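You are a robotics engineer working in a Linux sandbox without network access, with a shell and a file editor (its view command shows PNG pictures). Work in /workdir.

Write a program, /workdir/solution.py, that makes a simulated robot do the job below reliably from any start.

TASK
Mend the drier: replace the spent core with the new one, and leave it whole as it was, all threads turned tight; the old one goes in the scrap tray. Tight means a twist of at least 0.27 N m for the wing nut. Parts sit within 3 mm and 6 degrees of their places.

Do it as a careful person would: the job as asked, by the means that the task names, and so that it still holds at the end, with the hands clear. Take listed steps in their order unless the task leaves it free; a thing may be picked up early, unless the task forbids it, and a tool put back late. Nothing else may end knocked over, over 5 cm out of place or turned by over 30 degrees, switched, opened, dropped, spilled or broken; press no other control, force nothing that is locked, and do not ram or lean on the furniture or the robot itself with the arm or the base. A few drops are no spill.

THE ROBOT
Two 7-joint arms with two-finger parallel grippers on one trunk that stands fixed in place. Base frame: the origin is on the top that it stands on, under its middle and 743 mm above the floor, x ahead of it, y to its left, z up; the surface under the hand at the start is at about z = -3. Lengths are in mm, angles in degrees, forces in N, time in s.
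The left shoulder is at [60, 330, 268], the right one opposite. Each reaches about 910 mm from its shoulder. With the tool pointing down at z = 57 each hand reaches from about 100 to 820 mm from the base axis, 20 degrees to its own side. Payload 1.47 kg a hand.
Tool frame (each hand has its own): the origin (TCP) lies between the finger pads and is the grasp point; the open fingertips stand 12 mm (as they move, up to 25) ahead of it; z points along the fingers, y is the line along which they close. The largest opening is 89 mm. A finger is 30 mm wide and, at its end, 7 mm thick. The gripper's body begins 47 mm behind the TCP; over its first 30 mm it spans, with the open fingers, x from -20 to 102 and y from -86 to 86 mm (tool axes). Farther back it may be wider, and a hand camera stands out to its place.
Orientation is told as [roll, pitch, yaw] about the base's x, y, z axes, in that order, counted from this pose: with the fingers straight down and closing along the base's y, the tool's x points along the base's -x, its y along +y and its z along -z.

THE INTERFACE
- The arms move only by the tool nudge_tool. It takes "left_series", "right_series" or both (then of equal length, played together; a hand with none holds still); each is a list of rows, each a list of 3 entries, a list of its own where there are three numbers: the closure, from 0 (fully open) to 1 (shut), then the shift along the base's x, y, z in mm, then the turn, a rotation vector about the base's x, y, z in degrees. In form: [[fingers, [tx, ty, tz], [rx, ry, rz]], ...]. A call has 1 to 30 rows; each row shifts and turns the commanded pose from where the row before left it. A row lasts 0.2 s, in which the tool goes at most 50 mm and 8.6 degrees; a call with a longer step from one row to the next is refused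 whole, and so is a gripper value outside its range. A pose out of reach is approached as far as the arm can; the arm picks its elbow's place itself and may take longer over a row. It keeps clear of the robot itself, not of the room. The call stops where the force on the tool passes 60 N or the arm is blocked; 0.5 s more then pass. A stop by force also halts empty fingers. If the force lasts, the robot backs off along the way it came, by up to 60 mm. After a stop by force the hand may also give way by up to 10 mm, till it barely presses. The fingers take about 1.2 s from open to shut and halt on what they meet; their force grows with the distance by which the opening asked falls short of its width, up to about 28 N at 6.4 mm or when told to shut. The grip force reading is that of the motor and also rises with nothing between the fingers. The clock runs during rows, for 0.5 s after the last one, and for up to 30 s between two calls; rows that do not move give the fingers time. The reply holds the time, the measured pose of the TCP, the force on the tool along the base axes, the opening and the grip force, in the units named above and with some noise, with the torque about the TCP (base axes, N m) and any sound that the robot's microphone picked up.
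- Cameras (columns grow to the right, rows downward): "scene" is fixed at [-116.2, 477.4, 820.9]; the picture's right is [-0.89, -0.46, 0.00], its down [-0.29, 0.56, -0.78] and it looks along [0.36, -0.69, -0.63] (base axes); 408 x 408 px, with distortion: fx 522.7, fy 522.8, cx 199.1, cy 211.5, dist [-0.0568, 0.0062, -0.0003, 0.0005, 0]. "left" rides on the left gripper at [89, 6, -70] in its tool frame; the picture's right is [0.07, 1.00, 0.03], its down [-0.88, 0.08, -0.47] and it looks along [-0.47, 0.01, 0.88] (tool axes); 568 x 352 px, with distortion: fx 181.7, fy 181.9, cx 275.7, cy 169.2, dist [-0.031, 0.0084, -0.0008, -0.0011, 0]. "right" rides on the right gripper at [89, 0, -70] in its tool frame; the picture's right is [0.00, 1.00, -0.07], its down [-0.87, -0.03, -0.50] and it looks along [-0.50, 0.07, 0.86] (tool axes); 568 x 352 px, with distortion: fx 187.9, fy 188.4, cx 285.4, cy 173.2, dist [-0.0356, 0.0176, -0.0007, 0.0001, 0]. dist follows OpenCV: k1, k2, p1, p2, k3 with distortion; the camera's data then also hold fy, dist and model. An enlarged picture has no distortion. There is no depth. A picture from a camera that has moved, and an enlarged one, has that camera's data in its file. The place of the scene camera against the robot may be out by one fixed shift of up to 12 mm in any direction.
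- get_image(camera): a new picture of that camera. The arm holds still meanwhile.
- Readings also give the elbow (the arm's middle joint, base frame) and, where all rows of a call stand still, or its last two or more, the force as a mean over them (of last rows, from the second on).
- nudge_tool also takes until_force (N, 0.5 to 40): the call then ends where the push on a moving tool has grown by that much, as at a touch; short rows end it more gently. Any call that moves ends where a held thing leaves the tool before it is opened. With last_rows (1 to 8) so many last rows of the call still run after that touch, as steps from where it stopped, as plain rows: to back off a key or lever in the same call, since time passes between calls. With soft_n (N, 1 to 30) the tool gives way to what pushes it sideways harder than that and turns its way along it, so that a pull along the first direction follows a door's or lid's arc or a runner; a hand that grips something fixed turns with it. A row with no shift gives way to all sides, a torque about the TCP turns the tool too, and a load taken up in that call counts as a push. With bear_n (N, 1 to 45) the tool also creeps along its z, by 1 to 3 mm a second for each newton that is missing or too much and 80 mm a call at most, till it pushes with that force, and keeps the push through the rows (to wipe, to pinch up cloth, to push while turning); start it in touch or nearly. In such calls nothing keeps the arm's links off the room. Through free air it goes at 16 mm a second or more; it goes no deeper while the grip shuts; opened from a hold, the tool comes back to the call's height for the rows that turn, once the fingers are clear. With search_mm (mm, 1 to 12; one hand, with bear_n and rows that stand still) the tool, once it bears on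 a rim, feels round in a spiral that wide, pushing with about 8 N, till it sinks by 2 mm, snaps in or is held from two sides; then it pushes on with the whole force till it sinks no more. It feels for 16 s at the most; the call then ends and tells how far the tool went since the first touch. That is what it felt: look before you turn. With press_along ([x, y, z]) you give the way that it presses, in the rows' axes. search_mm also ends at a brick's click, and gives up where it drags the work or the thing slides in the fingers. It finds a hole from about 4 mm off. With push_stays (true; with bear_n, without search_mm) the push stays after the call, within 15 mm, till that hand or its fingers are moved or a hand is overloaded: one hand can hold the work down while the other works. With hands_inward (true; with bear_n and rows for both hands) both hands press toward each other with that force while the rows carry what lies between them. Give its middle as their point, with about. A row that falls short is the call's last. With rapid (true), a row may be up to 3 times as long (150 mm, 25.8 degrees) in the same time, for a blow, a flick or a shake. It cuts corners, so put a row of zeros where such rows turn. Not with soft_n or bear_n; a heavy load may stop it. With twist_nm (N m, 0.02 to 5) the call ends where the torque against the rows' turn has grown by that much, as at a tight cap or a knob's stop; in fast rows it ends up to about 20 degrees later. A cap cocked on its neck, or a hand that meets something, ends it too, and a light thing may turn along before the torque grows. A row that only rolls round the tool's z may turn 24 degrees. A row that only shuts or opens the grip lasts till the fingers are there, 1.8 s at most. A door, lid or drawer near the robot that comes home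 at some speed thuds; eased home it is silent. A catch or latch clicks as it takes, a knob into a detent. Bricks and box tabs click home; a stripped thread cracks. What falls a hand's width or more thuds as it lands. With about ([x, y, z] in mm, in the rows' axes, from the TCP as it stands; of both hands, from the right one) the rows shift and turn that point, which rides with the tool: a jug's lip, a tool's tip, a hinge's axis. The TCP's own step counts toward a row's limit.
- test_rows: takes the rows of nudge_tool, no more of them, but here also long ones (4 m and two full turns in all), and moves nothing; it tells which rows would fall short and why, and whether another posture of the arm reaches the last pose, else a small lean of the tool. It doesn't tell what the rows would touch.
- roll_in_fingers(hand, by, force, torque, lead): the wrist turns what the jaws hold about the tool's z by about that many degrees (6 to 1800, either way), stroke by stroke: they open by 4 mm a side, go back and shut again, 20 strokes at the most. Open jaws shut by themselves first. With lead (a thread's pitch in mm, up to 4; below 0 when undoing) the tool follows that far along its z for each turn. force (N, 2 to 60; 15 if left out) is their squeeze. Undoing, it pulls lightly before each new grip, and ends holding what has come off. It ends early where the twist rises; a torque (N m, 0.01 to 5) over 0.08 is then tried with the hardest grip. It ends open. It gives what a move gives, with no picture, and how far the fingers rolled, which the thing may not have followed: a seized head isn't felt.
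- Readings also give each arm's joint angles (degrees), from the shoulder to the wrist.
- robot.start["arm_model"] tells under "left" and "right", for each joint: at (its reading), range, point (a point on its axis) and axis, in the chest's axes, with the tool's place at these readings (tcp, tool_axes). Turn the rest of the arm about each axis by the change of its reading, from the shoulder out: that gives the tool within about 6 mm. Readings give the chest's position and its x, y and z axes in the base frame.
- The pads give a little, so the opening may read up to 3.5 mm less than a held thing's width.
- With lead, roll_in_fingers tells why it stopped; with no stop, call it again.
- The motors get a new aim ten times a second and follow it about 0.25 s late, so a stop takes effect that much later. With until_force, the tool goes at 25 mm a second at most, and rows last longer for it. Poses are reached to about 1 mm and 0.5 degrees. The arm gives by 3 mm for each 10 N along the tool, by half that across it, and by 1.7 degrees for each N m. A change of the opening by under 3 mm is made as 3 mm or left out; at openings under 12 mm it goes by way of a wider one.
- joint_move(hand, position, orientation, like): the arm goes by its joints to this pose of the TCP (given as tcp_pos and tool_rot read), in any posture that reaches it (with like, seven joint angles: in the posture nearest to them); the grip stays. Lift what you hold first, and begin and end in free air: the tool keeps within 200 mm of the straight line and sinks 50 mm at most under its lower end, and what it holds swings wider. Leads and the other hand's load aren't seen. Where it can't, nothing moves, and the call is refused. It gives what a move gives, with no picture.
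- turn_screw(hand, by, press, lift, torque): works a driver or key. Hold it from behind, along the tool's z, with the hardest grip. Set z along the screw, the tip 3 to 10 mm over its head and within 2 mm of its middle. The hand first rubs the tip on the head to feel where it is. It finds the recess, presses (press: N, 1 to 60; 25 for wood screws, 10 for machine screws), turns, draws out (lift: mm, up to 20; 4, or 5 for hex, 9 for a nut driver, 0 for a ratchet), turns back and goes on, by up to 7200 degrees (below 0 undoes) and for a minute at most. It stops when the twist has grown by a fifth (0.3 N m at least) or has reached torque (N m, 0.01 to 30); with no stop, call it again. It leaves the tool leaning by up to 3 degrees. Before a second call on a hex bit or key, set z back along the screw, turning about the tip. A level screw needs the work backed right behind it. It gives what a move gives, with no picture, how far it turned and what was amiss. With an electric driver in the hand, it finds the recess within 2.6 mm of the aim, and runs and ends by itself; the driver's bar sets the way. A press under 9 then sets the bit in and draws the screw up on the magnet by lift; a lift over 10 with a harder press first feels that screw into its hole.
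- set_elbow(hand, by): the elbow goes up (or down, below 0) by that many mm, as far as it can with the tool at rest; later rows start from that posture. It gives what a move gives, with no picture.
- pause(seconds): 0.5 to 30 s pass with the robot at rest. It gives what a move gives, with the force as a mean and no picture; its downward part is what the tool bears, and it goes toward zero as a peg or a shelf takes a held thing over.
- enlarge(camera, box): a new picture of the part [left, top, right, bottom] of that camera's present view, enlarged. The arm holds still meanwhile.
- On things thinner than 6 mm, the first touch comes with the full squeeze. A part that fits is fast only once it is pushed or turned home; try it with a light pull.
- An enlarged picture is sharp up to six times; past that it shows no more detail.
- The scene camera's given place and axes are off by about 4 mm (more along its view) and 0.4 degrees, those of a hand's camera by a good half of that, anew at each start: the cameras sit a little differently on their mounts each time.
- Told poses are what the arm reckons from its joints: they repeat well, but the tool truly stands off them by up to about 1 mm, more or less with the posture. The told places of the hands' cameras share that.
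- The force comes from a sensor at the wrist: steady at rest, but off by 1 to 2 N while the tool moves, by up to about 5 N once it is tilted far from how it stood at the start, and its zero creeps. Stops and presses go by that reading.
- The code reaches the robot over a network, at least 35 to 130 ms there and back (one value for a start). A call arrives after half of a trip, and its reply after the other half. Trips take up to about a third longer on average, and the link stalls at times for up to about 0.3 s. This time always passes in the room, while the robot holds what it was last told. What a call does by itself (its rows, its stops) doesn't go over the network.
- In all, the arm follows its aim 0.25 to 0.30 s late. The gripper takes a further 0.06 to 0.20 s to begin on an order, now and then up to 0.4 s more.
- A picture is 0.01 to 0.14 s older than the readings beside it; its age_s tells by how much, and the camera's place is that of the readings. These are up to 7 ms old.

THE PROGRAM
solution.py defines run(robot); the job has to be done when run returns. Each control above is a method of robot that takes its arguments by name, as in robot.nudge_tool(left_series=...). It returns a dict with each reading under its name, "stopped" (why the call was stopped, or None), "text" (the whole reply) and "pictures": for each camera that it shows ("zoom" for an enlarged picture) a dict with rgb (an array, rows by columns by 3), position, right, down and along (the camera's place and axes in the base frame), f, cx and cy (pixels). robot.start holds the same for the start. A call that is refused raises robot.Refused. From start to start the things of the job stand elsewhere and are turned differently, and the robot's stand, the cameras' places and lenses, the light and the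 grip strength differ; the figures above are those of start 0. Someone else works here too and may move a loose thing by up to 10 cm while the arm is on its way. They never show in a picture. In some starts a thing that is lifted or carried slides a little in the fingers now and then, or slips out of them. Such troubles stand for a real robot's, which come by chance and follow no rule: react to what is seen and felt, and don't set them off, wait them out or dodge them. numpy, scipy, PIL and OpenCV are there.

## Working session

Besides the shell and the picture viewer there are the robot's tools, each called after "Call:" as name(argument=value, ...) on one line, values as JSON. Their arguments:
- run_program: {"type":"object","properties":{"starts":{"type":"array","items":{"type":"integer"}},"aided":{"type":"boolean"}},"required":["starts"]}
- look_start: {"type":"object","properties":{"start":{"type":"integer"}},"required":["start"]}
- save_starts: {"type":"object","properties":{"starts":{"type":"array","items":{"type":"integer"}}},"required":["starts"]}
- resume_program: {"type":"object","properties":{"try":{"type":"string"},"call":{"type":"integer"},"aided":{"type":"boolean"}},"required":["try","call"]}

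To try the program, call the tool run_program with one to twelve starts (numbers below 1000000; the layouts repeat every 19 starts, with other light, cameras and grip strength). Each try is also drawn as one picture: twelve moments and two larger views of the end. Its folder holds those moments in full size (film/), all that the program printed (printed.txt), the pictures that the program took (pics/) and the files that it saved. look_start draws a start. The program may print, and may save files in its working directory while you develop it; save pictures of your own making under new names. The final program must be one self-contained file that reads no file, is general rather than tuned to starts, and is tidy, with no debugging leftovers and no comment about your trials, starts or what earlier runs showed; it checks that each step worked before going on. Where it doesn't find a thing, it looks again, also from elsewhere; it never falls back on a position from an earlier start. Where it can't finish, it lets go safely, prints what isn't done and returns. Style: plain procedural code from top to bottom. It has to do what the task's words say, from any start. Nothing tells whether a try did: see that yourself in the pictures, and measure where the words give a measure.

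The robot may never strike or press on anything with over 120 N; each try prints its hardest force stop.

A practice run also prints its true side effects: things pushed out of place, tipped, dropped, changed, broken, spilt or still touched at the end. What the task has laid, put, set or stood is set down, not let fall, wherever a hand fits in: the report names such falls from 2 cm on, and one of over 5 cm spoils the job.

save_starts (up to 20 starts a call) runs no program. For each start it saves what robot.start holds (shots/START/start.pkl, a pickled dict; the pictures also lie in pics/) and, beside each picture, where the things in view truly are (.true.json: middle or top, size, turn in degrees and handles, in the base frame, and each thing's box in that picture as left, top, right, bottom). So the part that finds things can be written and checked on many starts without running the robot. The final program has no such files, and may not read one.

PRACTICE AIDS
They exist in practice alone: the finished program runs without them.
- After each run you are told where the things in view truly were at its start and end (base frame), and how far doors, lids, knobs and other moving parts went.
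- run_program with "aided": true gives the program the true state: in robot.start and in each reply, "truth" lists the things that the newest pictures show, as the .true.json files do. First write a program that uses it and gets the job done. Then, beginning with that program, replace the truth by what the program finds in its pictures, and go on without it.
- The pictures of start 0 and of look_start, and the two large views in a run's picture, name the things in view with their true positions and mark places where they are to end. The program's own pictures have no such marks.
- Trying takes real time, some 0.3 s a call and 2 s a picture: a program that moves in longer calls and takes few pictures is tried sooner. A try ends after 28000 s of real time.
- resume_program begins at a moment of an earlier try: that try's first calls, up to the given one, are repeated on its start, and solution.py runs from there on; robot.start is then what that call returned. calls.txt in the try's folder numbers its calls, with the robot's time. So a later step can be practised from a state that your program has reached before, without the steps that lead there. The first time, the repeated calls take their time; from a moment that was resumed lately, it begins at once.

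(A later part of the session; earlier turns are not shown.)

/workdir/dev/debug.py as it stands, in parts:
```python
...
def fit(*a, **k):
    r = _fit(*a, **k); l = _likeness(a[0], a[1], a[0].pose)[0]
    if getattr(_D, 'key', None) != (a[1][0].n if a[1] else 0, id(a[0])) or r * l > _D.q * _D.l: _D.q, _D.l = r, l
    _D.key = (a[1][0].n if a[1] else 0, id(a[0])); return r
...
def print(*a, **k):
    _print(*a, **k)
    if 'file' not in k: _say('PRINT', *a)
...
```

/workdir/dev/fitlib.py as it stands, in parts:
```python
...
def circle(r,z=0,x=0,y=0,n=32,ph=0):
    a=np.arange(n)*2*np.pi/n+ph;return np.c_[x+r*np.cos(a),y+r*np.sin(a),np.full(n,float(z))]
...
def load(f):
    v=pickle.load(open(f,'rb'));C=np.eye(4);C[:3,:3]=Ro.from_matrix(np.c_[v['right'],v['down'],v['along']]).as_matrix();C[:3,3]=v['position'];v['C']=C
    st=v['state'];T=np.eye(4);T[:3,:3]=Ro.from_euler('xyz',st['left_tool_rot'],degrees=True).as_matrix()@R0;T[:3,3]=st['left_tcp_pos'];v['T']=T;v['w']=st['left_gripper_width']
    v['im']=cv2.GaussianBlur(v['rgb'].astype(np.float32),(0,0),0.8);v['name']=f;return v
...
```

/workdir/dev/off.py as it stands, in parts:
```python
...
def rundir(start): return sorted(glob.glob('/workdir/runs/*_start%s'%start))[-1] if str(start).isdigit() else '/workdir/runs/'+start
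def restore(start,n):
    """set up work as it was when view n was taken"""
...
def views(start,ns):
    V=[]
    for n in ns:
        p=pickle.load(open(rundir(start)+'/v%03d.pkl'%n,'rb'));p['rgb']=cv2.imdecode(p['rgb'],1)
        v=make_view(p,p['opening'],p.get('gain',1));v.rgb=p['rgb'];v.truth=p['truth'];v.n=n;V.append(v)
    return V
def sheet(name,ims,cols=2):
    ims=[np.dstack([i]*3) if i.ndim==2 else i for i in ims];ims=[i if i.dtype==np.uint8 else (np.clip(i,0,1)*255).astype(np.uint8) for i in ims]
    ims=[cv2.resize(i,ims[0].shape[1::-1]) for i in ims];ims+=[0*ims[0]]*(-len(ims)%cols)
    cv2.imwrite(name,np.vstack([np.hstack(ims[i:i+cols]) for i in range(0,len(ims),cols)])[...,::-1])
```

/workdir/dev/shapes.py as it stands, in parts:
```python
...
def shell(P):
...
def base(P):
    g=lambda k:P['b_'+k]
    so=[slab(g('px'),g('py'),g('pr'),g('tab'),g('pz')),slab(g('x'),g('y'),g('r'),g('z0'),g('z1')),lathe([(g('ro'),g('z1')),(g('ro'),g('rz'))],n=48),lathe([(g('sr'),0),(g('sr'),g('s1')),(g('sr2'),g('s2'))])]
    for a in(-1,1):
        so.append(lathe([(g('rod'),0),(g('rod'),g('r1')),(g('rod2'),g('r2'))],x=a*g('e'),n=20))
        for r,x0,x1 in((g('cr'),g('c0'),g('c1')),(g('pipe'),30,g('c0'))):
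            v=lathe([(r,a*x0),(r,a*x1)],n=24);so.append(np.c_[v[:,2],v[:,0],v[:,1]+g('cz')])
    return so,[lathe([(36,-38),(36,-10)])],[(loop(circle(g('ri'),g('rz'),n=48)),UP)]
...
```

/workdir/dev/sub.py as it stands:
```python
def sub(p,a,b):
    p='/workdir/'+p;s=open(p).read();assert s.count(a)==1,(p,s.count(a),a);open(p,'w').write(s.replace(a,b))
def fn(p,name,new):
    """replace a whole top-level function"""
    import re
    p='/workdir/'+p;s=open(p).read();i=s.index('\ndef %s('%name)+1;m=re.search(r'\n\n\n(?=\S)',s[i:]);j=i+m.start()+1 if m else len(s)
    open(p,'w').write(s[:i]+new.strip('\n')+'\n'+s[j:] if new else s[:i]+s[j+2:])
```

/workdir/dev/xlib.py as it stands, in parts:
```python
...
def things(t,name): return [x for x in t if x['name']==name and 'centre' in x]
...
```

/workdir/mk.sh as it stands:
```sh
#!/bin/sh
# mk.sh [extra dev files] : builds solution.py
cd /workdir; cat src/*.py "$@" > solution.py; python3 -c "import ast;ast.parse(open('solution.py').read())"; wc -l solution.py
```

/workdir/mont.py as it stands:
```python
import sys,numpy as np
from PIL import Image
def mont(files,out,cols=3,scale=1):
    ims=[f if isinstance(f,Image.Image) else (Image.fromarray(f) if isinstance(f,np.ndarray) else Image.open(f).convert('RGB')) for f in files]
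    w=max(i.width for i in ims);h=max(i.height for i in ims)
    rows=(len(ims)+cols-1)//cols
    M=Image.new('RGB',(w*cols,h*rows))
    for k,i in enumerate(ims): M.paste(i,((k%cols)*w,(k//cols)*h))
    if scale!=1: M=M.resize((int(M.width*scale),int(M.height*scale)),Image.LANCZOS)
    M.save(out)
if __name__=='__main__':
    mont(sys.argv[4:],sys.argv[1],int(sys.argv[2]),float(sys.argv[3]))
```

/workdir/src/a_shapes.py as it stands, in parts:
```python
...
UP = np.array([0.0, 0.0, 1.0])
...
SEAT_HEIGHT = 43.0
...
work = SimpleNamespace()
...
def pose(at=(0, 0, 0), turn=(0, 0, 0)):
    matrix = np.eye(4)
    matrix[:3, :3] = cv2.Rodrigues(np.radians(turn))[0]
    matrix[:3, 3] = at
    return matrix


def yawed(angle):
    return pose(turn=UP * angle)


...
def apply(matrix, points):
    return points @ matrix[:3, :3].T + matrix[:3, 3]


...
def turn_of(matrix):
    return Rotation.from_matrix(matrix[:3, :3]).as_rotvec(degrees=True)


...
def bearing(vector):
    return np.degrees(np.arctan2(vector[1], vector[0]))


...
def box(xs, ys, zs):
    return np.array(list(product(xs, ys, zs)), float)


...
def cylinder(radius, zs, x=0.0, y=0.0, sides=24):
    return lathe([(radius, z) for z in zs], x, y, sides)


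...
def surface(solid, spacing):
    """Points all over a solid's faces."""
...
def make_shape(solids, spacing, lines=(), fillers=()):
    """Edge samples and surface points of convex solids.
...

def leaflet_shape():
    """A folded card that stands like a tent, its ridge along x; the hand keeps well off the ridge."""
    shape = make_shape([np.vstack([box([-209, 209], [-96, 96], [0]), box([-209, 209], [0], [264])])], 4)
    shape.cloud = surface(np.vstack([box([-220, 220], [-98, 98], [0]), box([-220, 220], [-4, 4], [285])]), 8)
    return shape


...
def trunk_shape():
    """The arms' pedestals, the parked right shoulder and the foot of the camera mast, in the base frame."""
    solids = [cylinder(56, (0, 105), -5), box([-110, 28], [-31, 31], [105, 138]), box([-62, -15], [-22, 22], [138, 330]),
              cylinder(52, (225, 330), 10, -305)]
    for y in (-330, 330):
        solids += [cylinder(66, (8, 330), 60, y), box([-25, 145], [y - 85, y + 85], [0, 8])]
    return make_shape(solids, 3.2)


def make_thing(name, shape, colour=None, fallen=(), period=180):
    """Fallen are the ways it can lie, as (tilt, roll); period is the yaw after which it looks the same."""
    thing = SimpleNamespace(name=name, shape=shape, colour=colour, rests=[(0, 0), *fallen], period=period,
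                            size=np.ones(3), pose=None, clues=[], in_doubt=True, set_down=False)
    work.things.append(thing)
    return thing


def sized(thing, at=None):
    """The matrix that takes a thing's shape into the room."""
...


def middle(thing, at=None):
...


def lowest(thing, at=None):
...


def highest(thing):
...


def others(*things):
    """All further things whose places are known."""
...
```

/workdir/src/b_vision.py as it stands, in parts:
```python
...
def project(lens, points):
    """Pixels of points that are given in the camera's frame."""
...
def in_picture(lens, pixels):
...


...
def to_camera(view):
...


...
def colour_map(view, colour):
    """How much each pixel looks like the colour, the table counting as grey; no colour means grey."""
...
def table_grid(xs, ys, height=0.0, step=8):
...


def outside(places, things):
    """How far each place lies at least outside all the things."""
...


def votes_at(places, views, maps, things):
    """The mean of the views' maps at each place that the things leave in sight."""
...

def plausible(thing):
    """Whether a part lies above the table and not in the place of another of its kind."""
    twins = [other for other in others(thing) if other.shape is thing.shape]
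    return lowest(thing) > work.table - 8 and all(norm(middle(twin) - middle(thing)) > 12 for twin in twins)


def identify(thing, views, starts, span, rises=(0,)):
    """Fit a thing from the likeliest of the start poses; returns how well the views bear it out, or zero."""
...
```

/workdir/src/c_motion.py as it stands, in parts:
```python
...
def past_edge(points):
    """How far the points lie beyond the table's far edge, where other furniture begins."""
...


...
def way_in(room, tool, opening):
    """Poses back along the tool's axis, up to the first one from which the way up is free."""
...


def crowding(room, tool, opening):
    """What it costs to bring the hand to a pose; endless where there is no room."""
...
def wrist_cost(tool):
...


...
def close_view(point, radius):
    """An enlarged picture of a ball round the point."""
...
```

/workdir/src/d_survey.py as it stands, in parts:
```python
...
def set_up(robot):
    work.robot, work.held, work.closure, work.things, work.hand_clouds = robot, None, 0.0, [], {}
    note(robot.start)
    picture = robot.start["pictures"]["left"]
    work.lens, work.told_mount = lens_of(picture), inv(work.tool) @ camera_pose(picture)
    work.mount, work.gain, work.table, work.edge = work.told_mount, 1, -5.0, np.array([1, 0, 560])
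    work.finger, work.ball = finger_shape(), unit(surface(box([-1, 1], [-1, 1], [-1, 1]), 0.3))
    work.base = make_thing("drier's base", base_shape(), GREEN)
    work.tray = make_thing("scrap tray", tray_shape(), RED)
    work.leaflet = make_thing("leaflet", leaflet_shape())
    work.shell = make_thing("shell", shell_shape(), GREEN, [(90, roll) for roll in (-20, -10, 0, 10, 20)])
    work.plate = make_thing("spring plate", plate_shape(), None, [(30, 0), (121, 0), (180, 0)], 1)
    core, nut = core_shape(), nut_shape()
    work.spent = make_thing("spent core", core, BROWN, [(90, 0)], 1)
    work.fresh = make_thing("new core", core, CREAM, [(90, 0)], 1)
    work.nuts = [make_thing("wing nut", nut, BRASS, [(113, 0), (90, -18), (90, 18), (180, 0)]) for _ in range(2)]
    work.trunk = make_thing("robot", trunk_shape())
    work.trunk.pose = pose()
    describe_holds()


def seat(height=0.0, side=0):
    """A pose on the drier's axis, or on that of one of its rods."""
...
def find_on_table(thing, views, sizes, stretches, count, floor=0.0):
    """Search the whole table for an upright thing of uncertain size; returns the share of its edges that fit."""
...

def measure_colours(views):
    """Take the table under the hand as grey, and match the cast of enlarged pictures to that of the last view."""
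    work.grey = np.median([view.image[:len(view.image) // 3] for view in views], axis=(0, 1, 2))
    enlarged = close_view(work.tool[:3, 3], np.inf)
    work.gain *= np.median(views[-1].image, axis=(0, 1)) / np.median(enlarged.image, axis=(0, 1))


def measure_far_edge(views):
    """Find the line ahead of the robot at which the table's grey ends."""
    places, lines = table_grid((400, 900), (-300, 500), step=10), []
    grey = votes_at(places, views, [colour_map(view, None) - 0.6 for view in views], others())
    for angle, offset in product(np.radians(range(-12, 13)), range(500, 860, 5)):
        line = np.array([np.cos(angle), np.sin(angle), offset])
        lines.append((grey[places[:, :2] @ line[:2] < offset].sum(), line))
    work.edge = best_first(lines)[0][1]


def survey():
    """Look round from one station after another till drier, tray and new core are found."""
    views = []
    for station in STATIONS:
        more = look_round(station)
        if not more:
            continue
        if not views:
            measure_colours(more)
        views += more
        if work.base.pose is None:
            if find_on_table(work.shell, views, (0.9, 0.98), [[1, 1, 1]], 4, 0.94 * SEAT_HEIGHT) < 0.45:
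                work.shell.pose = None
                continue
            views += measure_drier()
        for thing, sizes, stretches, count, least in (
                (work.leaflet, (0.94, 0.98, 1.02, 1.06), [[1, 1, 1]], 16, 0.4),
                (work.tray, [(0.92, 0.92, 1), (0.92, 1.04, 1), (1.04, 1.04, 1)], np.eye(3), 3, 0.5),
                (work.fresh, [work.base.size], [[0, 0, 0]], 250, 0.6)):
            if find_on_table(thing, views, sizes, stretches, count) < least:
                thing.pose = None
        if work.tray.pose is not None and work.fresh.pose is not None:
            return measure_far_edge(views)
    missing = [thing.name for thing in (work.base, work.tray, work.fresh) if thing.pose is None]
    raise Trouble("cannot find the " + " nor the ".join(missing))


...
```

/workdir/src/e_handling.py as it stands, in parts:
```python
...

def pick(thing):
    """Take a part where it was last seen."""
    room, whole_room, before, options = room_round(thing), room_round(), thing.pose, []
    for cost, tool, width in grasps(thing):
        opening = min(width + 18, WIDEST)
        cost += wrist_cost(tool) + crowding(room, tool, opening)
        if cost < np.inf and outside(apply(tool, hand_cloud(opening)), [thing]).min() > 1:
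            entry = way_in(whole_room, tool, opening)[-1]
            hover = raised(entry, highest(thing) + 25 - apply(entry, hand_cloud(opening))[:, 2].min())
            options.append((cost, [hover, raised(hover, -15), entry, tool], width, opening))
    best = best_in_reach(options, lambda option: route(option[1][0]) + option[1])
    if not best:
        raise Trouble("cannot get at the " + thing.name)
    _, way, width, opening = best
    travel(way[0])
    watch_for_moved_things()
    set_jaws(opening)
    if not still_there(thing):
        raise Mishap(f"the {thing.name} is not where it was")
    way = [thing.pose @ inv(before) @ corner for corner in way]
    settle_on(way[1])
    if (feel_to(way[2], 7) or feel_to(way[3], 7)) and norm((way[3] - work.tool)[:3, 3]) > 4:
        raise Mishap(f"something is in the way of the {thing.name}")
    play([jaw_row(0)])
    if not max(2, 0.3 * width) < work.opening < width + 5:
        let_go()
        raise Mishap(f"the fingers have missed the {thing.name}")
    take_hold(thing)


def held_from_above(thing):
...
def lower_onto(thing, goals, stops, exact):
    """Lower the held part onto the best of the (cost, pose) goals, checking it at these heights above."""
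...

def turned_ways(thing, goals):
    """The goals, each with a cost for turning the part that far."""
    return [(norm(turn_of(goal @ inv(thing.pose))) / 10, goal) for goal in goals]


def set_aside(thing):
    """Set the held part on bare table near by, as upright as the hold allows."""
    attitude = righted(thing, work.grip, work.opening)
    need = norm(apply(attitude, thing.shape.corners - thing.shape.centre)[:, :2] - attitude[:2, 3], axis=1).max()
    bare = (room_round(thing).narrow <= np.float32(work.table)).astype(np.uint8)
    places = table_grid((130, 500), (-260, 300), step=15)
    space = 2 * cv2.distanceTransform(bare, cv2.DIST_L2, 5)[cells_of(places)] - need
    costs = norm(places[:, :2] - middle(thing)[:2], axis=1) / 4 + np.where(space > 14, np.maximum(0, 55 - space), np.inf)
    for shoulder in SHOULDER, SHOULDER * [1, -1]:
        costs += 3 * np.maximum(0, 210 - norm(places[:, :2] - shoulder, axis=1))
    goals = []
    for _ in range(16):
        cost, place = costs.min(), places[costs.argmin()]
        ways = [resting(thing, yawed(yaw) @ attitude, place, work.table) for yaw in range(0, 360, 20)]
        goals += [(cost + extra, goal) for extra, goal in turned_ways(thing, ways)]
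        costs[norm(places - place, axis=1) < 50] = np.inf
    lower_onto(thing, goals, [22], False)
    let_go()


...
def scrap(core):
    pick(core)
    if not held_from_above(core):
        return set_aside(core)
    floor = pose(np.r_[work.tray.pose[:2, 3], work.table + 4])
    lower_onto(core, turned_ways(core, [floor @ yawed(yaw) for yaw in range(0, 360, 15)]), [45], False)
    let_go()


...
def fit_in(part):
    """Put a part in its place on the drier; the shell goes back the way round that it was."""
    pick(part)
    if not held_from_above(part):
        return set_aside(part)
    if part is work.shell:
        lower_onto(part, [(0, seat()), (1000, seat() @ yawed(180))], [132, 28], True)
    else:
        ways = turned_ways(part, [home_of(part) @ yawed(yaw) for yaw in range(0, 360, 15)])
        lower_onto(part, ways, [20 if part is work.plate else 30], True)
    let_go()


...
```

```bash
cd /workdir && cat > /tmp/p2.py <<'EOF'
exec(open('/workdir/dev/sub.py').read())
A,B,C,D,E=['src/%s.py'%n for n in 'a_shapes b_vision c_motion d_survey e_handling'.split()]
fn(A,'leaflet_shape','''
def leaflet_shape():
    """A card that stands like a tent, its ridge along x; its face reaches over the ridge."""
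    tent = np.vstack([box([-209, 209], [-96, 96], [0]), box([-209, 209], [0], [264])])
    return make_shape([tent], 3.5, fillers=[box([-220, 220], [-9, 9], [250, 285])])
''')
sub(A,'''    for y in (-330, 330):
        solids += [cylinder(66, (8, 330), 60, y),''','''    for y, top in (-330, 330), (330, 230):
        solids += [cylinder(66, (8, top), 60, y),''')
fn(D,'measure_colours','''
def grey_of(views):
    """The table's colour, which is the commonest tint in the upper half of the views."""
    pixels = np.vstack([view.image[:len(view.image) // 2:3, ::3].reshape(-1, 3) for view in views]) + 1
    for spread in (0.12, 0.06, 0.04):
        tints = pixels / pixels.mean(1, keepdims=True)
        offsets = norm(tints - np.median(tints, axis=0), axis=1)
        pixels = pixels[offsets <= max(spread, np.median(offsets))]
    return pixels.mean(0, dtype=float).astype(np.float32)
''')
sub(D,'''            measure_colours(more)
''','''            # Enlarged pictures have a colour cast of their own.
            work.grey, work.gain = grey_of(more), grey_of(more[-1:]) / grey_of([close_view(work.tool[:3, 3], np.inf)])
''')
fn(B,'plausible','''
def plausible(thing):
    """Whether a part lies above the table, outside the drier's base and not in the place of its twin."""
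    twins = [other for other in others(thing) if other.shape is thing.shape]
    return (lowest(thing) > work.table - 8 and outside(apply(sized(thing), thing.shape.cloud), [work.base]).min() > -8
            and all(norm(middle(twin) - middle(thing)) > 12 for twin in twins))
''')
sub(E,'''def pick(thing):
    """Take a part where it was last seen."""''','''def pick(thing, goal=None):
    """Take a part where it was last seen, if possible in a way that lets the hand bring it to the goal."""''')
sub(E,'''            entry = way_in(whole_room, tool, opening)[-1]
''','''            if goal is not None:
                there = goal @ inv(before) @ tool
                cost += min(wrist_cost(there) + crowding(room, there, opening), 250)
            entry = way_in(whole_room, tool, opening)[-1]
''')
sub(E,'''    pick(part)
    if not held_from_above(part):''','''    pick(part, seat() if part is work.shell else None)
    if not held_from_above(part):''')
sub(E,'''    floor = pose(np.r_[work.tray.pose[:2, 3], work.table + 4])
    lower_onto(core, turned_ways(core, [floor @ yawed(yaw) for yaw in range(0, 360, 15)]), [45], False)
''','''    goals = []
    for spot in box([0, -22, 22], [0, -22, 22], [0]):
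        floor = pose(np.r_[apply(work.tray.pose, spot)[:2], work.table + 4])
        goals += turned_ways(core, [floor @ yawed(yaw) for yaw in range(0, 360, 20)], norm(spot))
    lower_onto(core, goals, [45], False)
''')
fn(E,'turned_ways','''
def turned_ways(thing, goals, cost=0.0):
    """The goals, each with its cost and a further one for turning the part that far."""
    return [(cost + norm(turn_of(goal @ inv(thing.pose))) / 10, goal) for goal in goals]
''')
sub(E,"        goals += [(cost + extra, goal) for extra, goal in turned_ways(thing, ways)]","        goals += turned_ways(thing, ways, cost)")
EOF
python3 /tmp/p2.py && cat > dev/g8.py <<'EOF'
exec(open('/workdir/dev/off.py').read())
restore('015_start200',3)
for s in [int(a) for a in sys.argv[1:]]:
    d=os.path.basename(sorted(glob.glob('/workdir/runs/01[2345]_start%d'%s))[-1])
    p=pickle.load(open(rundir(d)+'/v003.pkl','rb'))
    work.mount=work.told_mount=p['work']['told_mount']
    V=views(d,range(4));work.table=-5
    for t in work.things[:-1]: t.pose=None
    work.grey=grey_of(V)
    o=[find_on_table(work.shell, V, (0.9, 0.98), [[1, 1, 1]], 4, 0.94 * SEAT_HEIGHT)]
    q=pickle.load(open(sorted(glob.glob(rundir(d)+'/v0*.pkl'))[:14][-1],'rb'));work.mount=q['work']['mount'];work.table=q['work']['table']
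    work.base.pose,work.base.size=work.shell.pose,work.shell.size
    V+=[v for v in views(d,range(4,12)) if v.lens.dist is not None]
    for thing, sizes, stretches, count, least in (
                (work.leaflet, (0.94, 0.98, 1.02, 1.06), [[1, 1, 1]], 16, 0.4),
                (work.tray, [(0.92, 0.92, 1), (0.92, 1.04, 1), (1.04, 1.04, 1)], np.eye(3), 3, 0.5),
                (work.fresh, [work.base.size], [[0, 0, 0]], 250, 0.6)):
        sh=find_on_table(thing, V, sizes, stretches, count);T=q['truth'].get(thing.name)
        o+=[sh,norm(middle(thing)[:2]-T[0]['centre'][:2]) if T else -1]
    measure_far_edge(V);sh=q['truth']['drier shell'][0]
    print(s-190,' '.join('%.2f'%x for x in o),'edge',round(bearing(work.edge)),sh['yaw']+90,-past_edge(np.array([sh['centre']])))
EOF
export OMP_NUM_THREADS=1; python3 dev/g8.py $(seq 190 199) > /tmp/1 2>&1 & python3 dev/g8.py $(seq 200 208) > /tmp/2 2>&1; wait; cat /tmp/1 /tmp/2
```

```text
0 0.84 0.79 16.94 0.69 2.48 0.91 0.24 edge 4 3.0 [452.2]
1 0.62 0.74 1.82 0.67 1.80 0.92 1.71 edge 6 6.0 [451.8]
2 0.84 0.67 4.84 0.77 0.81 0.95 1.86 edge -6 -7.0 [452.5]
3 0.63 0.73 -1.00 0.73 3.49 0.64 5.25 edge 6 7.0 [453.3]
4 0.66 0.58 12.92 0.59 3.43 0.85 0.38 edge 5 4.0 [435.9]
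5 0.81 0.74 20.03 0.70 1.99 0.90 0.77 edge 12 4.0 [495.6]
6 0.84 0.76 15.07 0.69 6.48 0.91 1.46 edge -6 -6.0 [450.2]
7 0.75 0.69 9.92 0.68 3.34 0.85 1.73 edge -1 0.0 [448.5]
8 0.57 0.70 18.22 0.61 4.65 0.68 2.91 edge -7 -7.0 [437.2]
9 0.77 0.65 20.09 0.69 0.76 0.90 2.85 edge 1 1.0 [451.6]
10 0.60 0.77 3.95 0.68 1.16 0.81 0.99 edge -7 -7.0 [445.6]
11 0.80 0.76 23.14 0.71 2.83 0.92 0.99 edge -3 -3.0 [445.4]
12 0.84 0.77 2.08 0.71 0.35 0.93 0.87 edge 4 4.0 [445.2]
13 0.76 0.77 15.95 0.63 2.47 0.93 1.74 edge -4 -4.0 [446.9]
14 0.78 0.56 8.67 0.65 2.40 0.95 1.29 edge 0 -2.0 [461.]
15 0.84 0.73 18.12 0.68 1.46 0.92 1.13 edge 5 5.0 [442.3]
16 0.84 0.80 17.28 0.67 1.52 0.97 1.82 edge -1 -1.0 [448.4]
17 0.85 0.78 18.09 0.74 1.60 0.91 1.13 edge 5 5.0 [445.1]
18 0.76 0.78 9.43 0.76 0.73 0.91 1.48 edge -4 -4.0 [447.]
```

```bash
cd /workdir && cat > dev/g9.py <<'EOF'
exec(open('/workdir/dev/off.py').read())
for d in ['017_start191','017_start195','017_start200','015_start201','015_start202','015_start204']:
    p=restore(d,40);l=p['truth']['leaflet'][0];T=pose((*l['centre'][:2],0),UP*l['yaw'])
    c=apply(inv(T)@sized(work.leaflet),work.leaflet.shape.corners[:4])
    print(d,c.min(0),c.max(0),l['size'],'top',round(highest(work.leaflet)),l['foot_top_z'])
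restore(195,14);V=views(195,[0,1,2,3,5,7,9,11]);work.grey=grey_of(V[:4])
places=table_grid((400, 900), (-300, 500), step=10)
g=votes_at(places, V, [colour_map(view, None) - 0.6 for view in V], others()).reshape(50,80)[::-1,::-1]
print('\n'.join(''.join('#' if x>.15 else '-' if x<-.15 else ' ' for x in r) for r in g[:30:2]))
EOF
python3 dev/g9.py
```

```text
017_start191 [-203.6  -92.3   -3.9] [212.8  99.7  -3.9] [407.0, 187.0, 257.0] top 280 [-3.0, 255.0]
017_start195 [-215.   -98.7   -7.1] [212.7  99.   -7.1] [428.0, 196.0, 270.0] top 284 [-9.0, 261.0]
017_start200 [-200.1  -92.3   -0.9] [198.   91.   -0.9] [402.0, 184.0, 254.0] top 270 [-3.0, 251.0]
015_start201 [-213.3  -97.8   -5.9] [171.2  81.7  -5.9] [421.0, 193.0, 266.0] top 255 [-8.0, 258.0]
015_start202 [-201.4  -91.4   -3.6] [233.8 110.5  -3.6] [403.0, 185.0, 255.0] top 292 [-4.0, 251.0]
015_start204 [-212.3  -96.5   -3.1] [201.4  94.   -3.1] [424.0, 194.0, 268.0] top 279 [-3.0, 265.0]
-------- ## --  #########   #####     ## ---                                    
---------### --- ########              ##----                              #####
---------#### --- ######### #          ------                         ##########
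------------------------------          -----                     #######       
--------------------------------        -----                ###                
----------------- ---------------       ------                                  
---------------------------------        -----                                  
----------------------------------      ------    -                             
----------------------------------      ------   --                             
--------------------- -------     ###  #######   ##                             
   ####################--#####################  ###                             
##############################################  ###                             
############################################## ###                              
#################################################                               
################################################                                
```

```bash
cd /workdir && cat > dev/g10.py <<'EOF'
exec(open('/workdir/dev/off.py').read())
ims=[]
for d in ['017_start191','017_start195','017_start200','015_start201','015_start202','015_start204']:
    p=restore(d,40);l=p['truth']['leaflet'][0];T=pose((*l['centre'][:2],l['foot_top_z'][0]),UP*l['yaw'])@np.diag([l['size'][0]/418]*3+[1])
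    V=views(d,range(4));c=apply(T,np.array([[-100,0,200.]]))
    v=min(V,key=lambda v:norm(project(v.lens,apply(to_camera(v),c))[0]-[284,150]))
    im=cv2.resize(v.rgb,None,fx=1.5,fy=1.5)
    for pts,col in [([(-209,-96,0),(-209,0,264),(-209,96,0),(209,96,0),(209,0,264),(209,-96,0),(-209,-96,0)],(255,0,255)),([(-209,0,264),(209,0,264)],(255,0,255)),([(-209,8,285),(209,8,285)],(0,255,0))]:
        P=np.vstack([np.linspace(a,b,40) for a,b in zip(pts,pts[1:])]);u=project(v.lens,apply(to_camera(v)@T,P))
        for x in u[in_picture(v.lens,u)]: cv2.circle(im,tuple(int(a) for a in (x+.5)*1.5),1,col,-1)
    ims.append(im)
sheet('/tmp/a.png',ims,2)
EOF
python3 dev/g10.py
```

```text
(no output)
```

View /tmp/a.png

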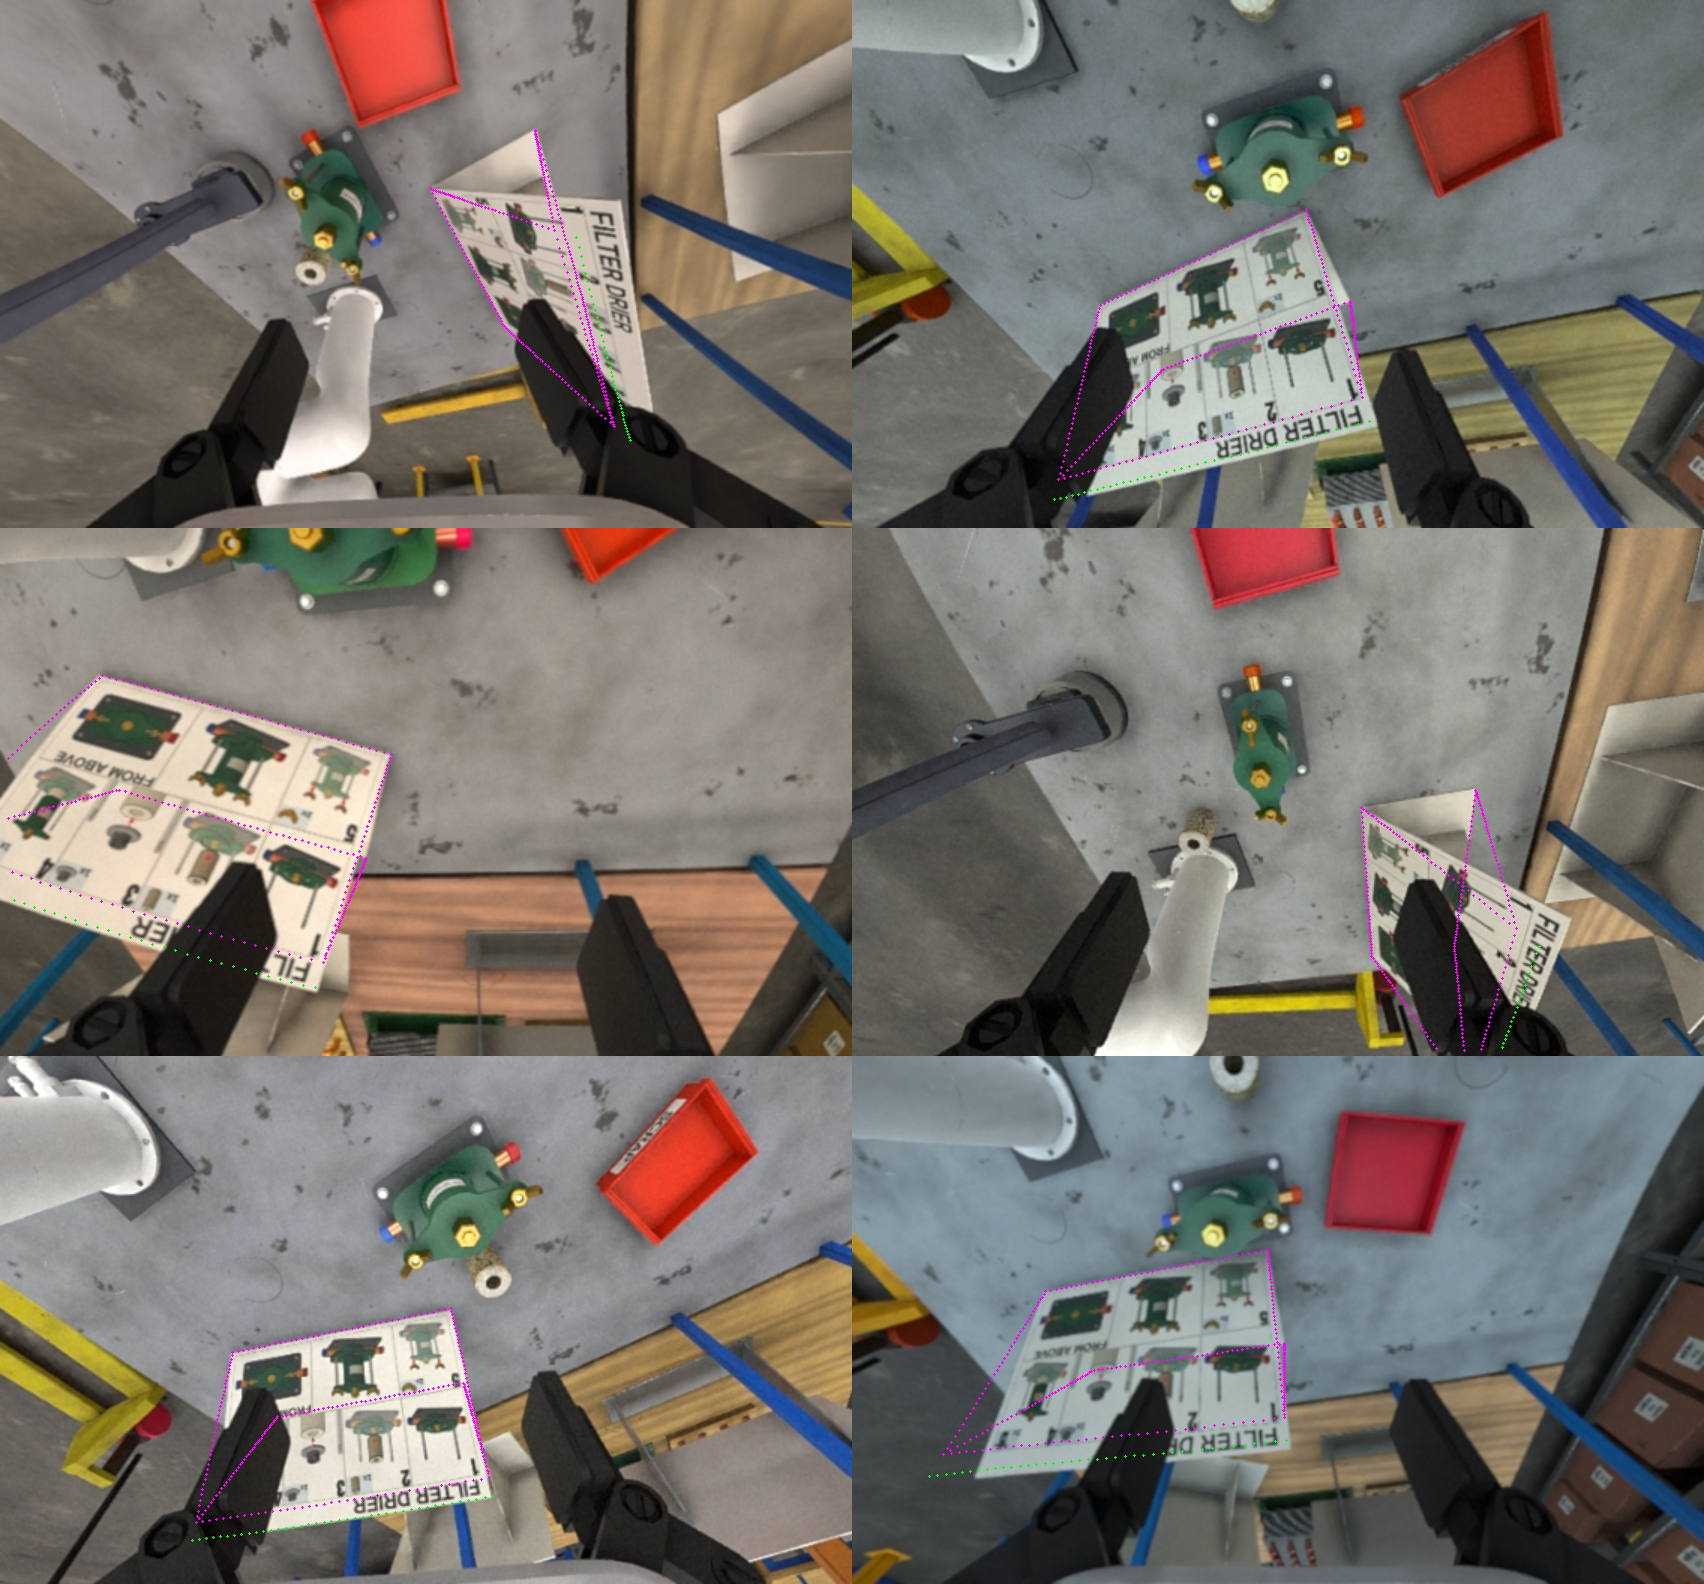

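```bash
cd /workdir && cat > dev/g11.py <<'EOF'
exec(open('/workdir/dev/off.py').read())
S=[]
for d in ['017_start191','017_start195','017_start200','015_start201','015_start202','015_start204']:
    p=restore(d,40);l=p['truth']['leaflet'][0];t=work.leaflet
    V=views(d,range(4));r=[]
    for y in range(15,50,3):
        t.pose=pose((*l['centre'][:2],l['foot_top_z'][0]),UP*l['yaw']);t.size=np.ones(3)*l['size'][0]/418
        t.shape=make_shape([np.vstack([box([-209, 209], [-96, 96], [0]), box([-209, 209], [y], [264])])],4)
        r.append(fit(t,V,(1,1,1,.01,.01,.5),(4,3)))
    S.append(r)
print(np.arange(15,50,3));print((np.array(S)*100).round())
EOF
python3 dev/g11.py
```

```text
[15 18 21 24 27 30 33 36 39 42 45 48]
[[69. 70. 70. 73. 74. 73. 72. 73. 72. 74. 78. 74.]
 [67. 70. 65. 60. 64. 64. 68. 69. 72. 74. 69. 82.]
 [67. 69. 69. 71. 70. 69. 70. 73. 78. 79. 76. 87.]
 [69. 69. 68. 69. 70. 71. 73. 70. 71. 70. 72. 76.]
 [67. 67. 67. 67. 69. 69. 73. 74. 77. 79. 82. 92.]
 [69. 66. 70. 69. 68. 70. 70. 70. 75. 77. 81. 77.]]
```

```bash
cd /workdir && sed -i 's/range(15,50,3)/range(42,66,2)/g; s/arange(15,50,3)/arange(42,66,2)/' dev/g11.py && python3 dev/g11.py
```

```text
[42 44 46 48 50 52 54 56 58 60 62 64]
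[[74. 77. 77. 74. 77. 77. 83. 85. 84. 77. 74. 72.]
 [74. 73. 69. 82. 87. 83. 89. 87. 82. 70. 70. 72.]
 [79. 77. 77. 87. 88. 88. 82. 72. 72. 69. 67. 68.]
 [70. 71. 73. 76. 78. 85. 86. 81. 80. 80. 78. 73.]
 [79. 72. 82. 92. 94. 94. 93. 90. 90. 69. 69. 70.]
 [77. 80. 82. 77. 81. 89. 90. 82. 80. 72. 73. 71.]]
```

```bash
cd /workdir && cat > /tmp/p3.py <<'EOF'
exec(open('/workdir/dev/sub.py').read())
A,B,C,D,E=['src/%s.py'%n for n in 'a_shapes b_vision c_motion d_survey e_handling'.split()]
fn(A,'leaflet_shape','''
def leaflet_shape():
    """A folded card that stands like a tent, its ridge along x; the hand keeps well off the ridge."""
    foot = box([-209, 209], [-96, 96], [0])
    shape = make_shape([np.vstack([foot, box([-209, 209], [53], [264])])], 4)
    shape.cloud = surface(np.vstack([foot, box([-220, 220], [40, 60], [280])]), 8)
    return shape
''')
sub(D,'make_thing("leaflet", leaflet_shape())','make_thing("leaflet", leaflet_shape(), period=360)')
sub(D,'''        lines.append((grey[places[:, :2] @ line[:2] < offset].sum(), line))
''','''        short = offset - places[:, :2] @ line[:2]
        lines.append((grey @ (np.sign(short) * np.exp(-abs(short) / 80)), line))
''')
sub('dev/g8.py',"    measure_far_edge(V)","    if 'leaflet' in q['truth']: o.append(work.leaflet.size[0]*418/q['truth']['leaflet'][0]['size'][0])\n    measure_far_edge(V)")
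EOF
python3 /tmp/p3.py; export OMP_NUM_THREADS=1; python3 dev/g8.py $(seq 190 199) > /tmp/1 2>&1 & python3 dev/g8.py $(seq 200 208) > /tmp/2 2>&1; wait; cat /tmp/1 /tmp/2
```

```text
0 0.84 0.93 2.37 0.69 2.48 0.91 0.24 1.00 edge 4 3.0 [452.2]
1 0.62 0.83 2.55 0.67 1.80 0.92 1.71 1.01 edge 6 6.0 [451.8]
2 0.84 0.81 4.84 0.77 0.81 0.95 1.86 1.01 edge -6 -7.0 [452.5]
3 0.63 0.71 -1.00 0.73 3.49 0.64 5.25 edge 6 7.0 [453.3]
4 0.66 0.67 5.42 0.59 3.43 0.85 0.38 0.98 edge 5 4.0 [435.9]
5 0.81 0.89 3.78 0.70 1.99 0.90 0.77 0.99 edge 4 4.0 [450.2]
6 0.84 0.86 3.02 0.69 6.48 0.91 1.46 1.00 edge -6 -6.0 [450.2]
7 0.75 0.75 3.14 0.68 3.34 0.85 1.73 1.01 edge -1 0.0 [448.5]
8 0.57 0.69 3.15 0.61 4.65 0.68 2.91 1.00 edge -7 -7.0 [437.2]
9 0.77 0.69 6.94 0.69 0.76 0.90 2.85 1.00 edge 1 1.0 [451.6]
10 0.60 0.84 1.24 0.68 1.16 0.81 0.99 0.99 edge -7 -7.0 [445.6]
11 0.80 0.86 2.77 0.71 2.83 0.92 0.99 1.00 edge -3 -3.0 [445.4]
12 0.84 0.93 1.01 0.71 0.35 0.93 0.87 1.00 edge 4 4.0 [450.2]
13 0.76 0.82 0.88 0.63 2.47 0.93 1.74 1.00 edge -4 -4.0 [446.9]
14 0.78 0.84 4.96 0.65 2.40 0.95 1.29 0.98 edge -1 -2.0 [454.3]
15 0.84 0.86 2.75 0.68 1.46 0.92 1.13 0.99 edge 5 5.0 [447.3]
16 0.84 0.88 3.29 0.67 1.52 0.97 1.82 1.00 edge -1 -1.0 [448.4]
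17 0.85 0.89 1.94 0.74 1.60 0.90 1.12 0.99 edge 5 5.0 [445.1]
18 0.76 0.88 3.58 0.76 0.73 0.91 1.48 1.00 edge -4 -4.0 [447.]
```

```bash
cd /workdir && ./mk.sh dev/debug.py
```

```text
1722 solution.py
```

Call:
run_program(starts=[200,190,192,193,194,196,197,198,199,205,207,208], aided=true)

```text
start 200: the program ran to its end; ended at 1212 s after 832 calls; force stops 0; side effects: none; picture: runs/018_start200/film.png
truly, at the start (base frame, mm): new core middle [46.0, -218.0, 39.0], turned -98.0 degrees; drier shell middle [152.0, -111.0, 110.0], turned -97.0 degrees; wing nut middle [159.0, -52.0, 166.0], turned -97.0 degrees; wing nut middle [144.0, -171.0, 168.0], turned 113.0 degrees; leaflet middle [380.0, -367.0, 124.0], turned -117.0 degrees
truly, at the end (base frame, mm): drier shell middle [152.0, -112.0, 110.0], turned -97.0 degrees; wing nut middle [159.0, -52.0, 166.0], turned 122.0 degrees; wing nut middle [144.0, -171.0, 166.0], turned 104.0 degrees; spent core middle [137.0, 147.0, 43.0], turned -100.0 degrees; leaflet middle [380.0, -367.0, 124.0], turned -117.0 degrees
Mishap: the new core has been moved.
Mishap: the new core has been moved.
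The drier is mended.

start 190: the program ran to its end; ended at 1045 s after 656 calls; force stops 0; side effects: none; picture: runs/018_start190/film.png
truly, at the start (base frame, mm): new core middle [240.0, -201.0, 40.0], turned 95.0 degrees; drier shell middle [255.0, -23.0, 113.0], turned -87.0 degrees; wing nut middle [252.0, 40.0, 174.0], turned -100.0 degrees; wing nut middle [259.0, -85.0, 173.0], turned -148.0 degrees; scrap tray top [348.0, 160.0, 1.0], turned -83.0 degrees; scrap tray middle [348.0, 160.0, 14.0], turned -83.0 degrees
truly, at the end (base frame, mm): drier shell middle [255.0, -23.0, 113.0], turned -87.0 degrees; wing nut middle [252.0, 40.0, 172.0], turned -47.0 degrees; wing nut middle [259.0, -85.0, 172.0], turned -94.0 degrees; spent core middle [347.0, 157.0, 44.0], turned -80.0 degrees; scrap tray top [348.0, 160.0, 1.0], turned -83.0 degrees; scrap tray middle [348.0, 160.0, 14.0], turned -83.0 degrees
The drier is mended.

start 192: the program ran to its end; ended at 976 s after 617 calls; force stops 0; side effects: none; picture: runs/018_start192/film.png
truly, at the start (base frame, mm): new core middle [382.0, -66.0, 36.0], turned 81.0 degrees; drier shell middle [266.0, -28.0, 109.0], turned -97.0 degrees; wing nut middle [273.0, 33.0, 166.0], turned -97.0 degrees; wing nut middle [259.0, -89.0, 166.0], turned -97.0 degrees; scrap tray top [356.0, 223.0, -2.0], turned -102.0 degrees; scrap tray middle [356.0, 223.0, 11.0], turned -102.0 degrees
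truly, at the end (base frame, mm): drier shell middle [267.0, -29.0, 109.0], turned -97.0 degrees; wing nut middle [273.0, 33.0, 166.0], turned -14.0 degrees; wing nut middle [259.0, -89.0, 166.0], turned -31.0 degrees; spent core middle [357.0, 225.0, 40.0], turned -80.0 degrees; leaflet middle [436.0, -455.0, 123.0], turned -81.0 degrees
The drier is mended.

start 193: the program ran to its end; ended at 1112 s after 722 calls; force stops 0; side effects: none; picture: runs/018_start193/film.png
truly, at the start (base frame, mm): new core middle [333.0, -217.0, 39.0], turned -5.0 degrees; drier shell middle [347.0, -80.0, 110.0], turned -83.0 degrees; wing nut middle [340.0, -21.0, 167.0], turned -65.0 degrees; wing nut middle [354.0, -140.0, 166.0], turned -83.0 degrees; scrap tray top [431.0, 183.0, 2.0], turned -74.0 degrees; scrap tray middle [431.0, 183.0, 15.0], turned -74.0 degrees
truly, at the end (base frame, mm): drier shell middle [348.0, -80.0, 110.0], turned -83.0 degrees; wing nut middle [340.0, -21.0, 166.0], turned 178.0 degrees; wing nut middle [354.0, -140.0, 166.0], turned -52.0 degrees; spent core middle [431.0, 184.0, 43.0], turned -79.0 degrees; scrap tray top [431.0, 183.0, 2.0], turned -74.0 degrees
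The drier is mended.

start 194: the program ran to its end; ended at 980 s after 640 calls; force stops 0; side effects: none; picture: runs/018_start194/film.png
truly, at the start (base frame, mm): new core middle [450.0, 45.0, 33.0], turned 167.0 degrees; drier shell middle [335.0, -53.0, 103.0], turned -86.0 degrees; wing nut middle [331.0, 7.0, 160.0], turned 7.0 degrees; wing nut middle [340.0, -113.0, 160.0], turned -86.0 degrees; scrap tray top [228.0, 129.0, -5.0], turned -40.0 degrees
truly, at the end (base frame, mm): drier shell middle [336.0, -53.0, 103.0], turned -86.0 degrees; wing nut middle [331.0, 7.0, 160.0], turned 124.0 degrees; wing nut middle [340.0, -113.0, 160.0], turned -92.0 degrees; spent core middle [231.0, 127.0, 37.0], turned -80.0 degrees; scrap tray middle [228.0, 129.0, 10.0], turned -40.0 degrees
The drier is mended.

start 196: the program ran to its end; ended at 1171 s after 763 calls; force stops 0; side effects: none; picture: runs/018_start196/film.png
truly, at the start (base frame, mm): new core middle [260.0, -168.0, 37.0], turned 17.0 degrees; drier shell middle [306.0, -5.0, 108.0], turned -96.0 degrees; wing nut middle [312.0, 55.0, 165.0], turned -96.0 degrees; wing nut middle [300.0, -65.0, 166.0], turned -81.0 degrees; scrap tray top [249.0, 299.0, 0.0], turned -90.0 degrees; leaflet middle [542.0, -288.0, 126.0], turned -90.0 degrees; scrap tray middle [249.0, 299.0, 14.0], turned -90.0 degrees
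truly, at the end (base frame, mm): drier shell middle [307.0, -6.0, 108.0], turned -96.0 degrees; wing nut middle [312.0, 55.0, 165.0], turned -56.0 degrees; wing nut middle [300.0, -65.0, 165.0], turned -66.0 degrees; spent core middle [251.0, 295.0, 41.0], turned -80.0 degrees; scrap tray top [249.0, 299.0, 0.0], turned -90.0 degrees
Mishap: the wing nut has slipped.
The drier is mended.

start 197: the program ran to its end; ended at 962 s after 641 calls; force stops 0; side effects: none; picture: runs/018_start197/film.png
truly, at the start (base frame, mm): new core middle [124.0, -155.0, 38.0], turned 23.0 degrees; drier shell middle [275.0, -88.0, 108.0], turned -90.0 degrees; wing nut middle [275.0, -29.0, 166.0], turned 35.0 degrees; wing nut middle [275.0, -148.0, 164.0], turned -90.0 degrees; scrap tray top [199.0, 151.0, 1.0], turned -137.0 degrees; leaflet middle [506.0, -259.0, 133.0], turned -100.0 degrees
truly, at the end (base frame, mm): drier shell middle [275.0, -89.0, 108.0], turned -90.0 degrees; wing nut middle [275.0, -29.0, 164.0], turned 146.0 degrees; wing nut middle [275.0, -148.0, 164.0], turned -113.0 degrees; spent core middle [198.0, 148.0, 42.0], turned -75.0 degrees
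The drier is mended.

start 198: the program ran to its end; ended at 1112 s after 695 calls; force stops 0; side effects: none; picture: runs/018_start198/film.png
truly, at the start (base frame, mm): new core middle [201.0, -180.0, 30.0], turned -115.0 degrees; drier shell middle [303.0, -58.0, 97.0], turned -97.0 degrees; wing nut middle [310.0, -2.0, 151.0], turned -158.0 degrees; wing nut middle [296.0, -115.0, 152.0], turned 122.0 degrees; scrap tray top [396.0, 209.0, -5.0], turned -101.0 degrees; leaflet middle [431.0, -481.0, 118.0], turned -115.0 degrees; scrap tray middle [396.0, 209.0, 8.0], turned -101.0 degrees
truly, at the end (base frame, mm): drier shell middle [303.0, -59.0, 97.0], turned -97.0 degrees; wing nut middle [310.0, -2.0, 151.0], turned -41.0 degrees; wing nut middle [296.0, -115.0, 150.0], turned -98.0 degrees; spent core middle [397.0, 212.0, 34.0], turned -80.0 degrees; scrap tray top [396.0, 209.0, -5.0], turned -101.0 degrees; leaflet middle [431.0, -481.0, 118.0], turned -115.0 degrees
Mishap: the new core has been moved.
Mishap: the new core has been moved.
The drier is mended.

start 199: the program ran to its end; ended at 1129 s after 769 calls; force stops 0; side effects: none; picture: runs/018_start199/film.png
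truly, at the start (base frame, mm): new core middle [83.0, -137.0, 38.0], turned 137.0 degrees; drier shell middle [245.0, -89.0, 108.0], turned -89.0 degrees; wing nut middle [244.0, -30.0, 164.0], turned -157.0 degrees; wing nut middle [245.0, -148.0, 163.0], turned -89.0 degrees; scrap tray top [213.0, 185.0, 1.0], turned -39.0 degrees; leaflet middle [466.0, -427.0, 132.0], turned -100.0 degrees
truly, at the end (base frame, mm): drier shell middle [245.0, -90.0, 108.0], turned -89.0 degrees; wing nut middle [244.0, -30.0, 163.0], turned -97.0 degrees; wing nut middle [245.0, -148.0, 163.0], turned 62.0 degrees; spent core middle [214.0, 184.0, 42.0], turned -80.0 degrees; scrap tray top [213.0, 185.0, 1.0], turned -39.0 degrees
Mishap: the spring plate does not go into its place.
The drier is mended.

start 205: the program ran to its end; ended at 982 s after 671 calls; force stops 0; side effects: none; picture: runs/018_start205/film.png
truly, at the start (base frame, mm): new core middle [253.0, -313.0, 40.0], turned -24.0 degrees; drier shell middle [333.0, -104.0, 113.0], turned -85.0 degrees; wing nut middle [328.0, -43.0, 173.0], turned 106.0 degrees; wing nut middle [339.0, -166.0, 171.0], turned -85.0 degrees; scrap tray top [421.0, 125.0, 1.0], turned -99.0 degrees; leaflet middle [522.0, -329.0, 121.0], turned -93.0 degrees; scrap tray middle [421.0, 125.0, 14.0], turned -99.0 degrees
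truly, at the end (base frame, mm): drier shell middle [333.0, -105.0, 113.0], turned -85.0 degrees; wing nut middle [328.0, -43.0, 171.0], turned -141.0 degrees; wing nut middle [339.0, -166.0, 171.0], turned -177.0 degrees; spent core middle [420.0, 122.0, 44.0], turned -80.0 degrees; scrap tray middle [421.0, 125.0, 14.0], turned -99.0 degrees
The drier is mended.

start 207: the program ran to its end; ended at 626 s after 472 calls; force stops 0; side effects: none; picture: runs/018_start207/film.png
truly, at the start (base frame, mm): new core middle [393.0, -138.0, 38.0], turned 68.0 degrees; drier shell middle [216.0, -118.0, 109.0], turned -85.0 degrees; wing nut middle [211.0, -58.0, 168.0], turned 124.0 degrees; wing nut middle [221.0, -179.0, 165.0], turned -85.0 degrees; scrap tray top [367.0, 108.0, 0.0], turned -59.0 degrees; scrap tray middle [367.0, 108.0, 14.0], turned -59.0 degrees
truly, at the end (base frame, mm): drier shell middle [216.0, -118.0, 109.0], turned -85.0 degrees; wing nut middle [205.0, 69.0, 8.0], turned -100.0 degrees; wing nut middle [348.0, -325.0, 8.0], turned -162.0 degrees; spent core middle [369.0, 105.0, 42.0], turned -80.0 degrees; leaflet middle [541.0, -433.0, 124.0], turned -89.0 degrees; scrap tray middle [367.0, 108.0, 14.0], turned -59.0 degrees
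Mishap: the wing nut is not where it was.
Stopped: cannot find the wing nut. Not done: put a wing nut on; tighten a wing nut; put a wing nut on; tighten a wing nut.

start 208: the program ran to its end; ended at 1021 s after 680 calls; force stops 0; side effects: none; picture: runs/018_start208/film.png
truly, at the start (base frame, mm): new core middle [458.0, -107.0, 31.0], turned 72.0 degrees; drier shell middle [305.0, -125.0, 102.0], turned -94.0 degrees; wing nut middle [309.0, -65.0, 158.0], turned 148.0 degrees; wing nut middle [300.0, -184.0, 157.0], turned -94.0 degrees; scrap tray top [223.0, 170.0, -6.0], turned -104.0 degrees
truly, at the end (base frame, mm): drier shell middle [305.0, -125.0, 102.0], turned -95.0 degrees; wing nut middle [309.0, -65.0, 157.0], turned 167.0 degrees; wing nut middle [300.0, -184.0, 157.0], turned -126.0 degrees; spent core middle [224.0, 169.0, 35.0], turned -80.0 degrees; leaflet middle [463.0, -528.0, 131.0], turned -108.0 degrees
The drier is mended.
```

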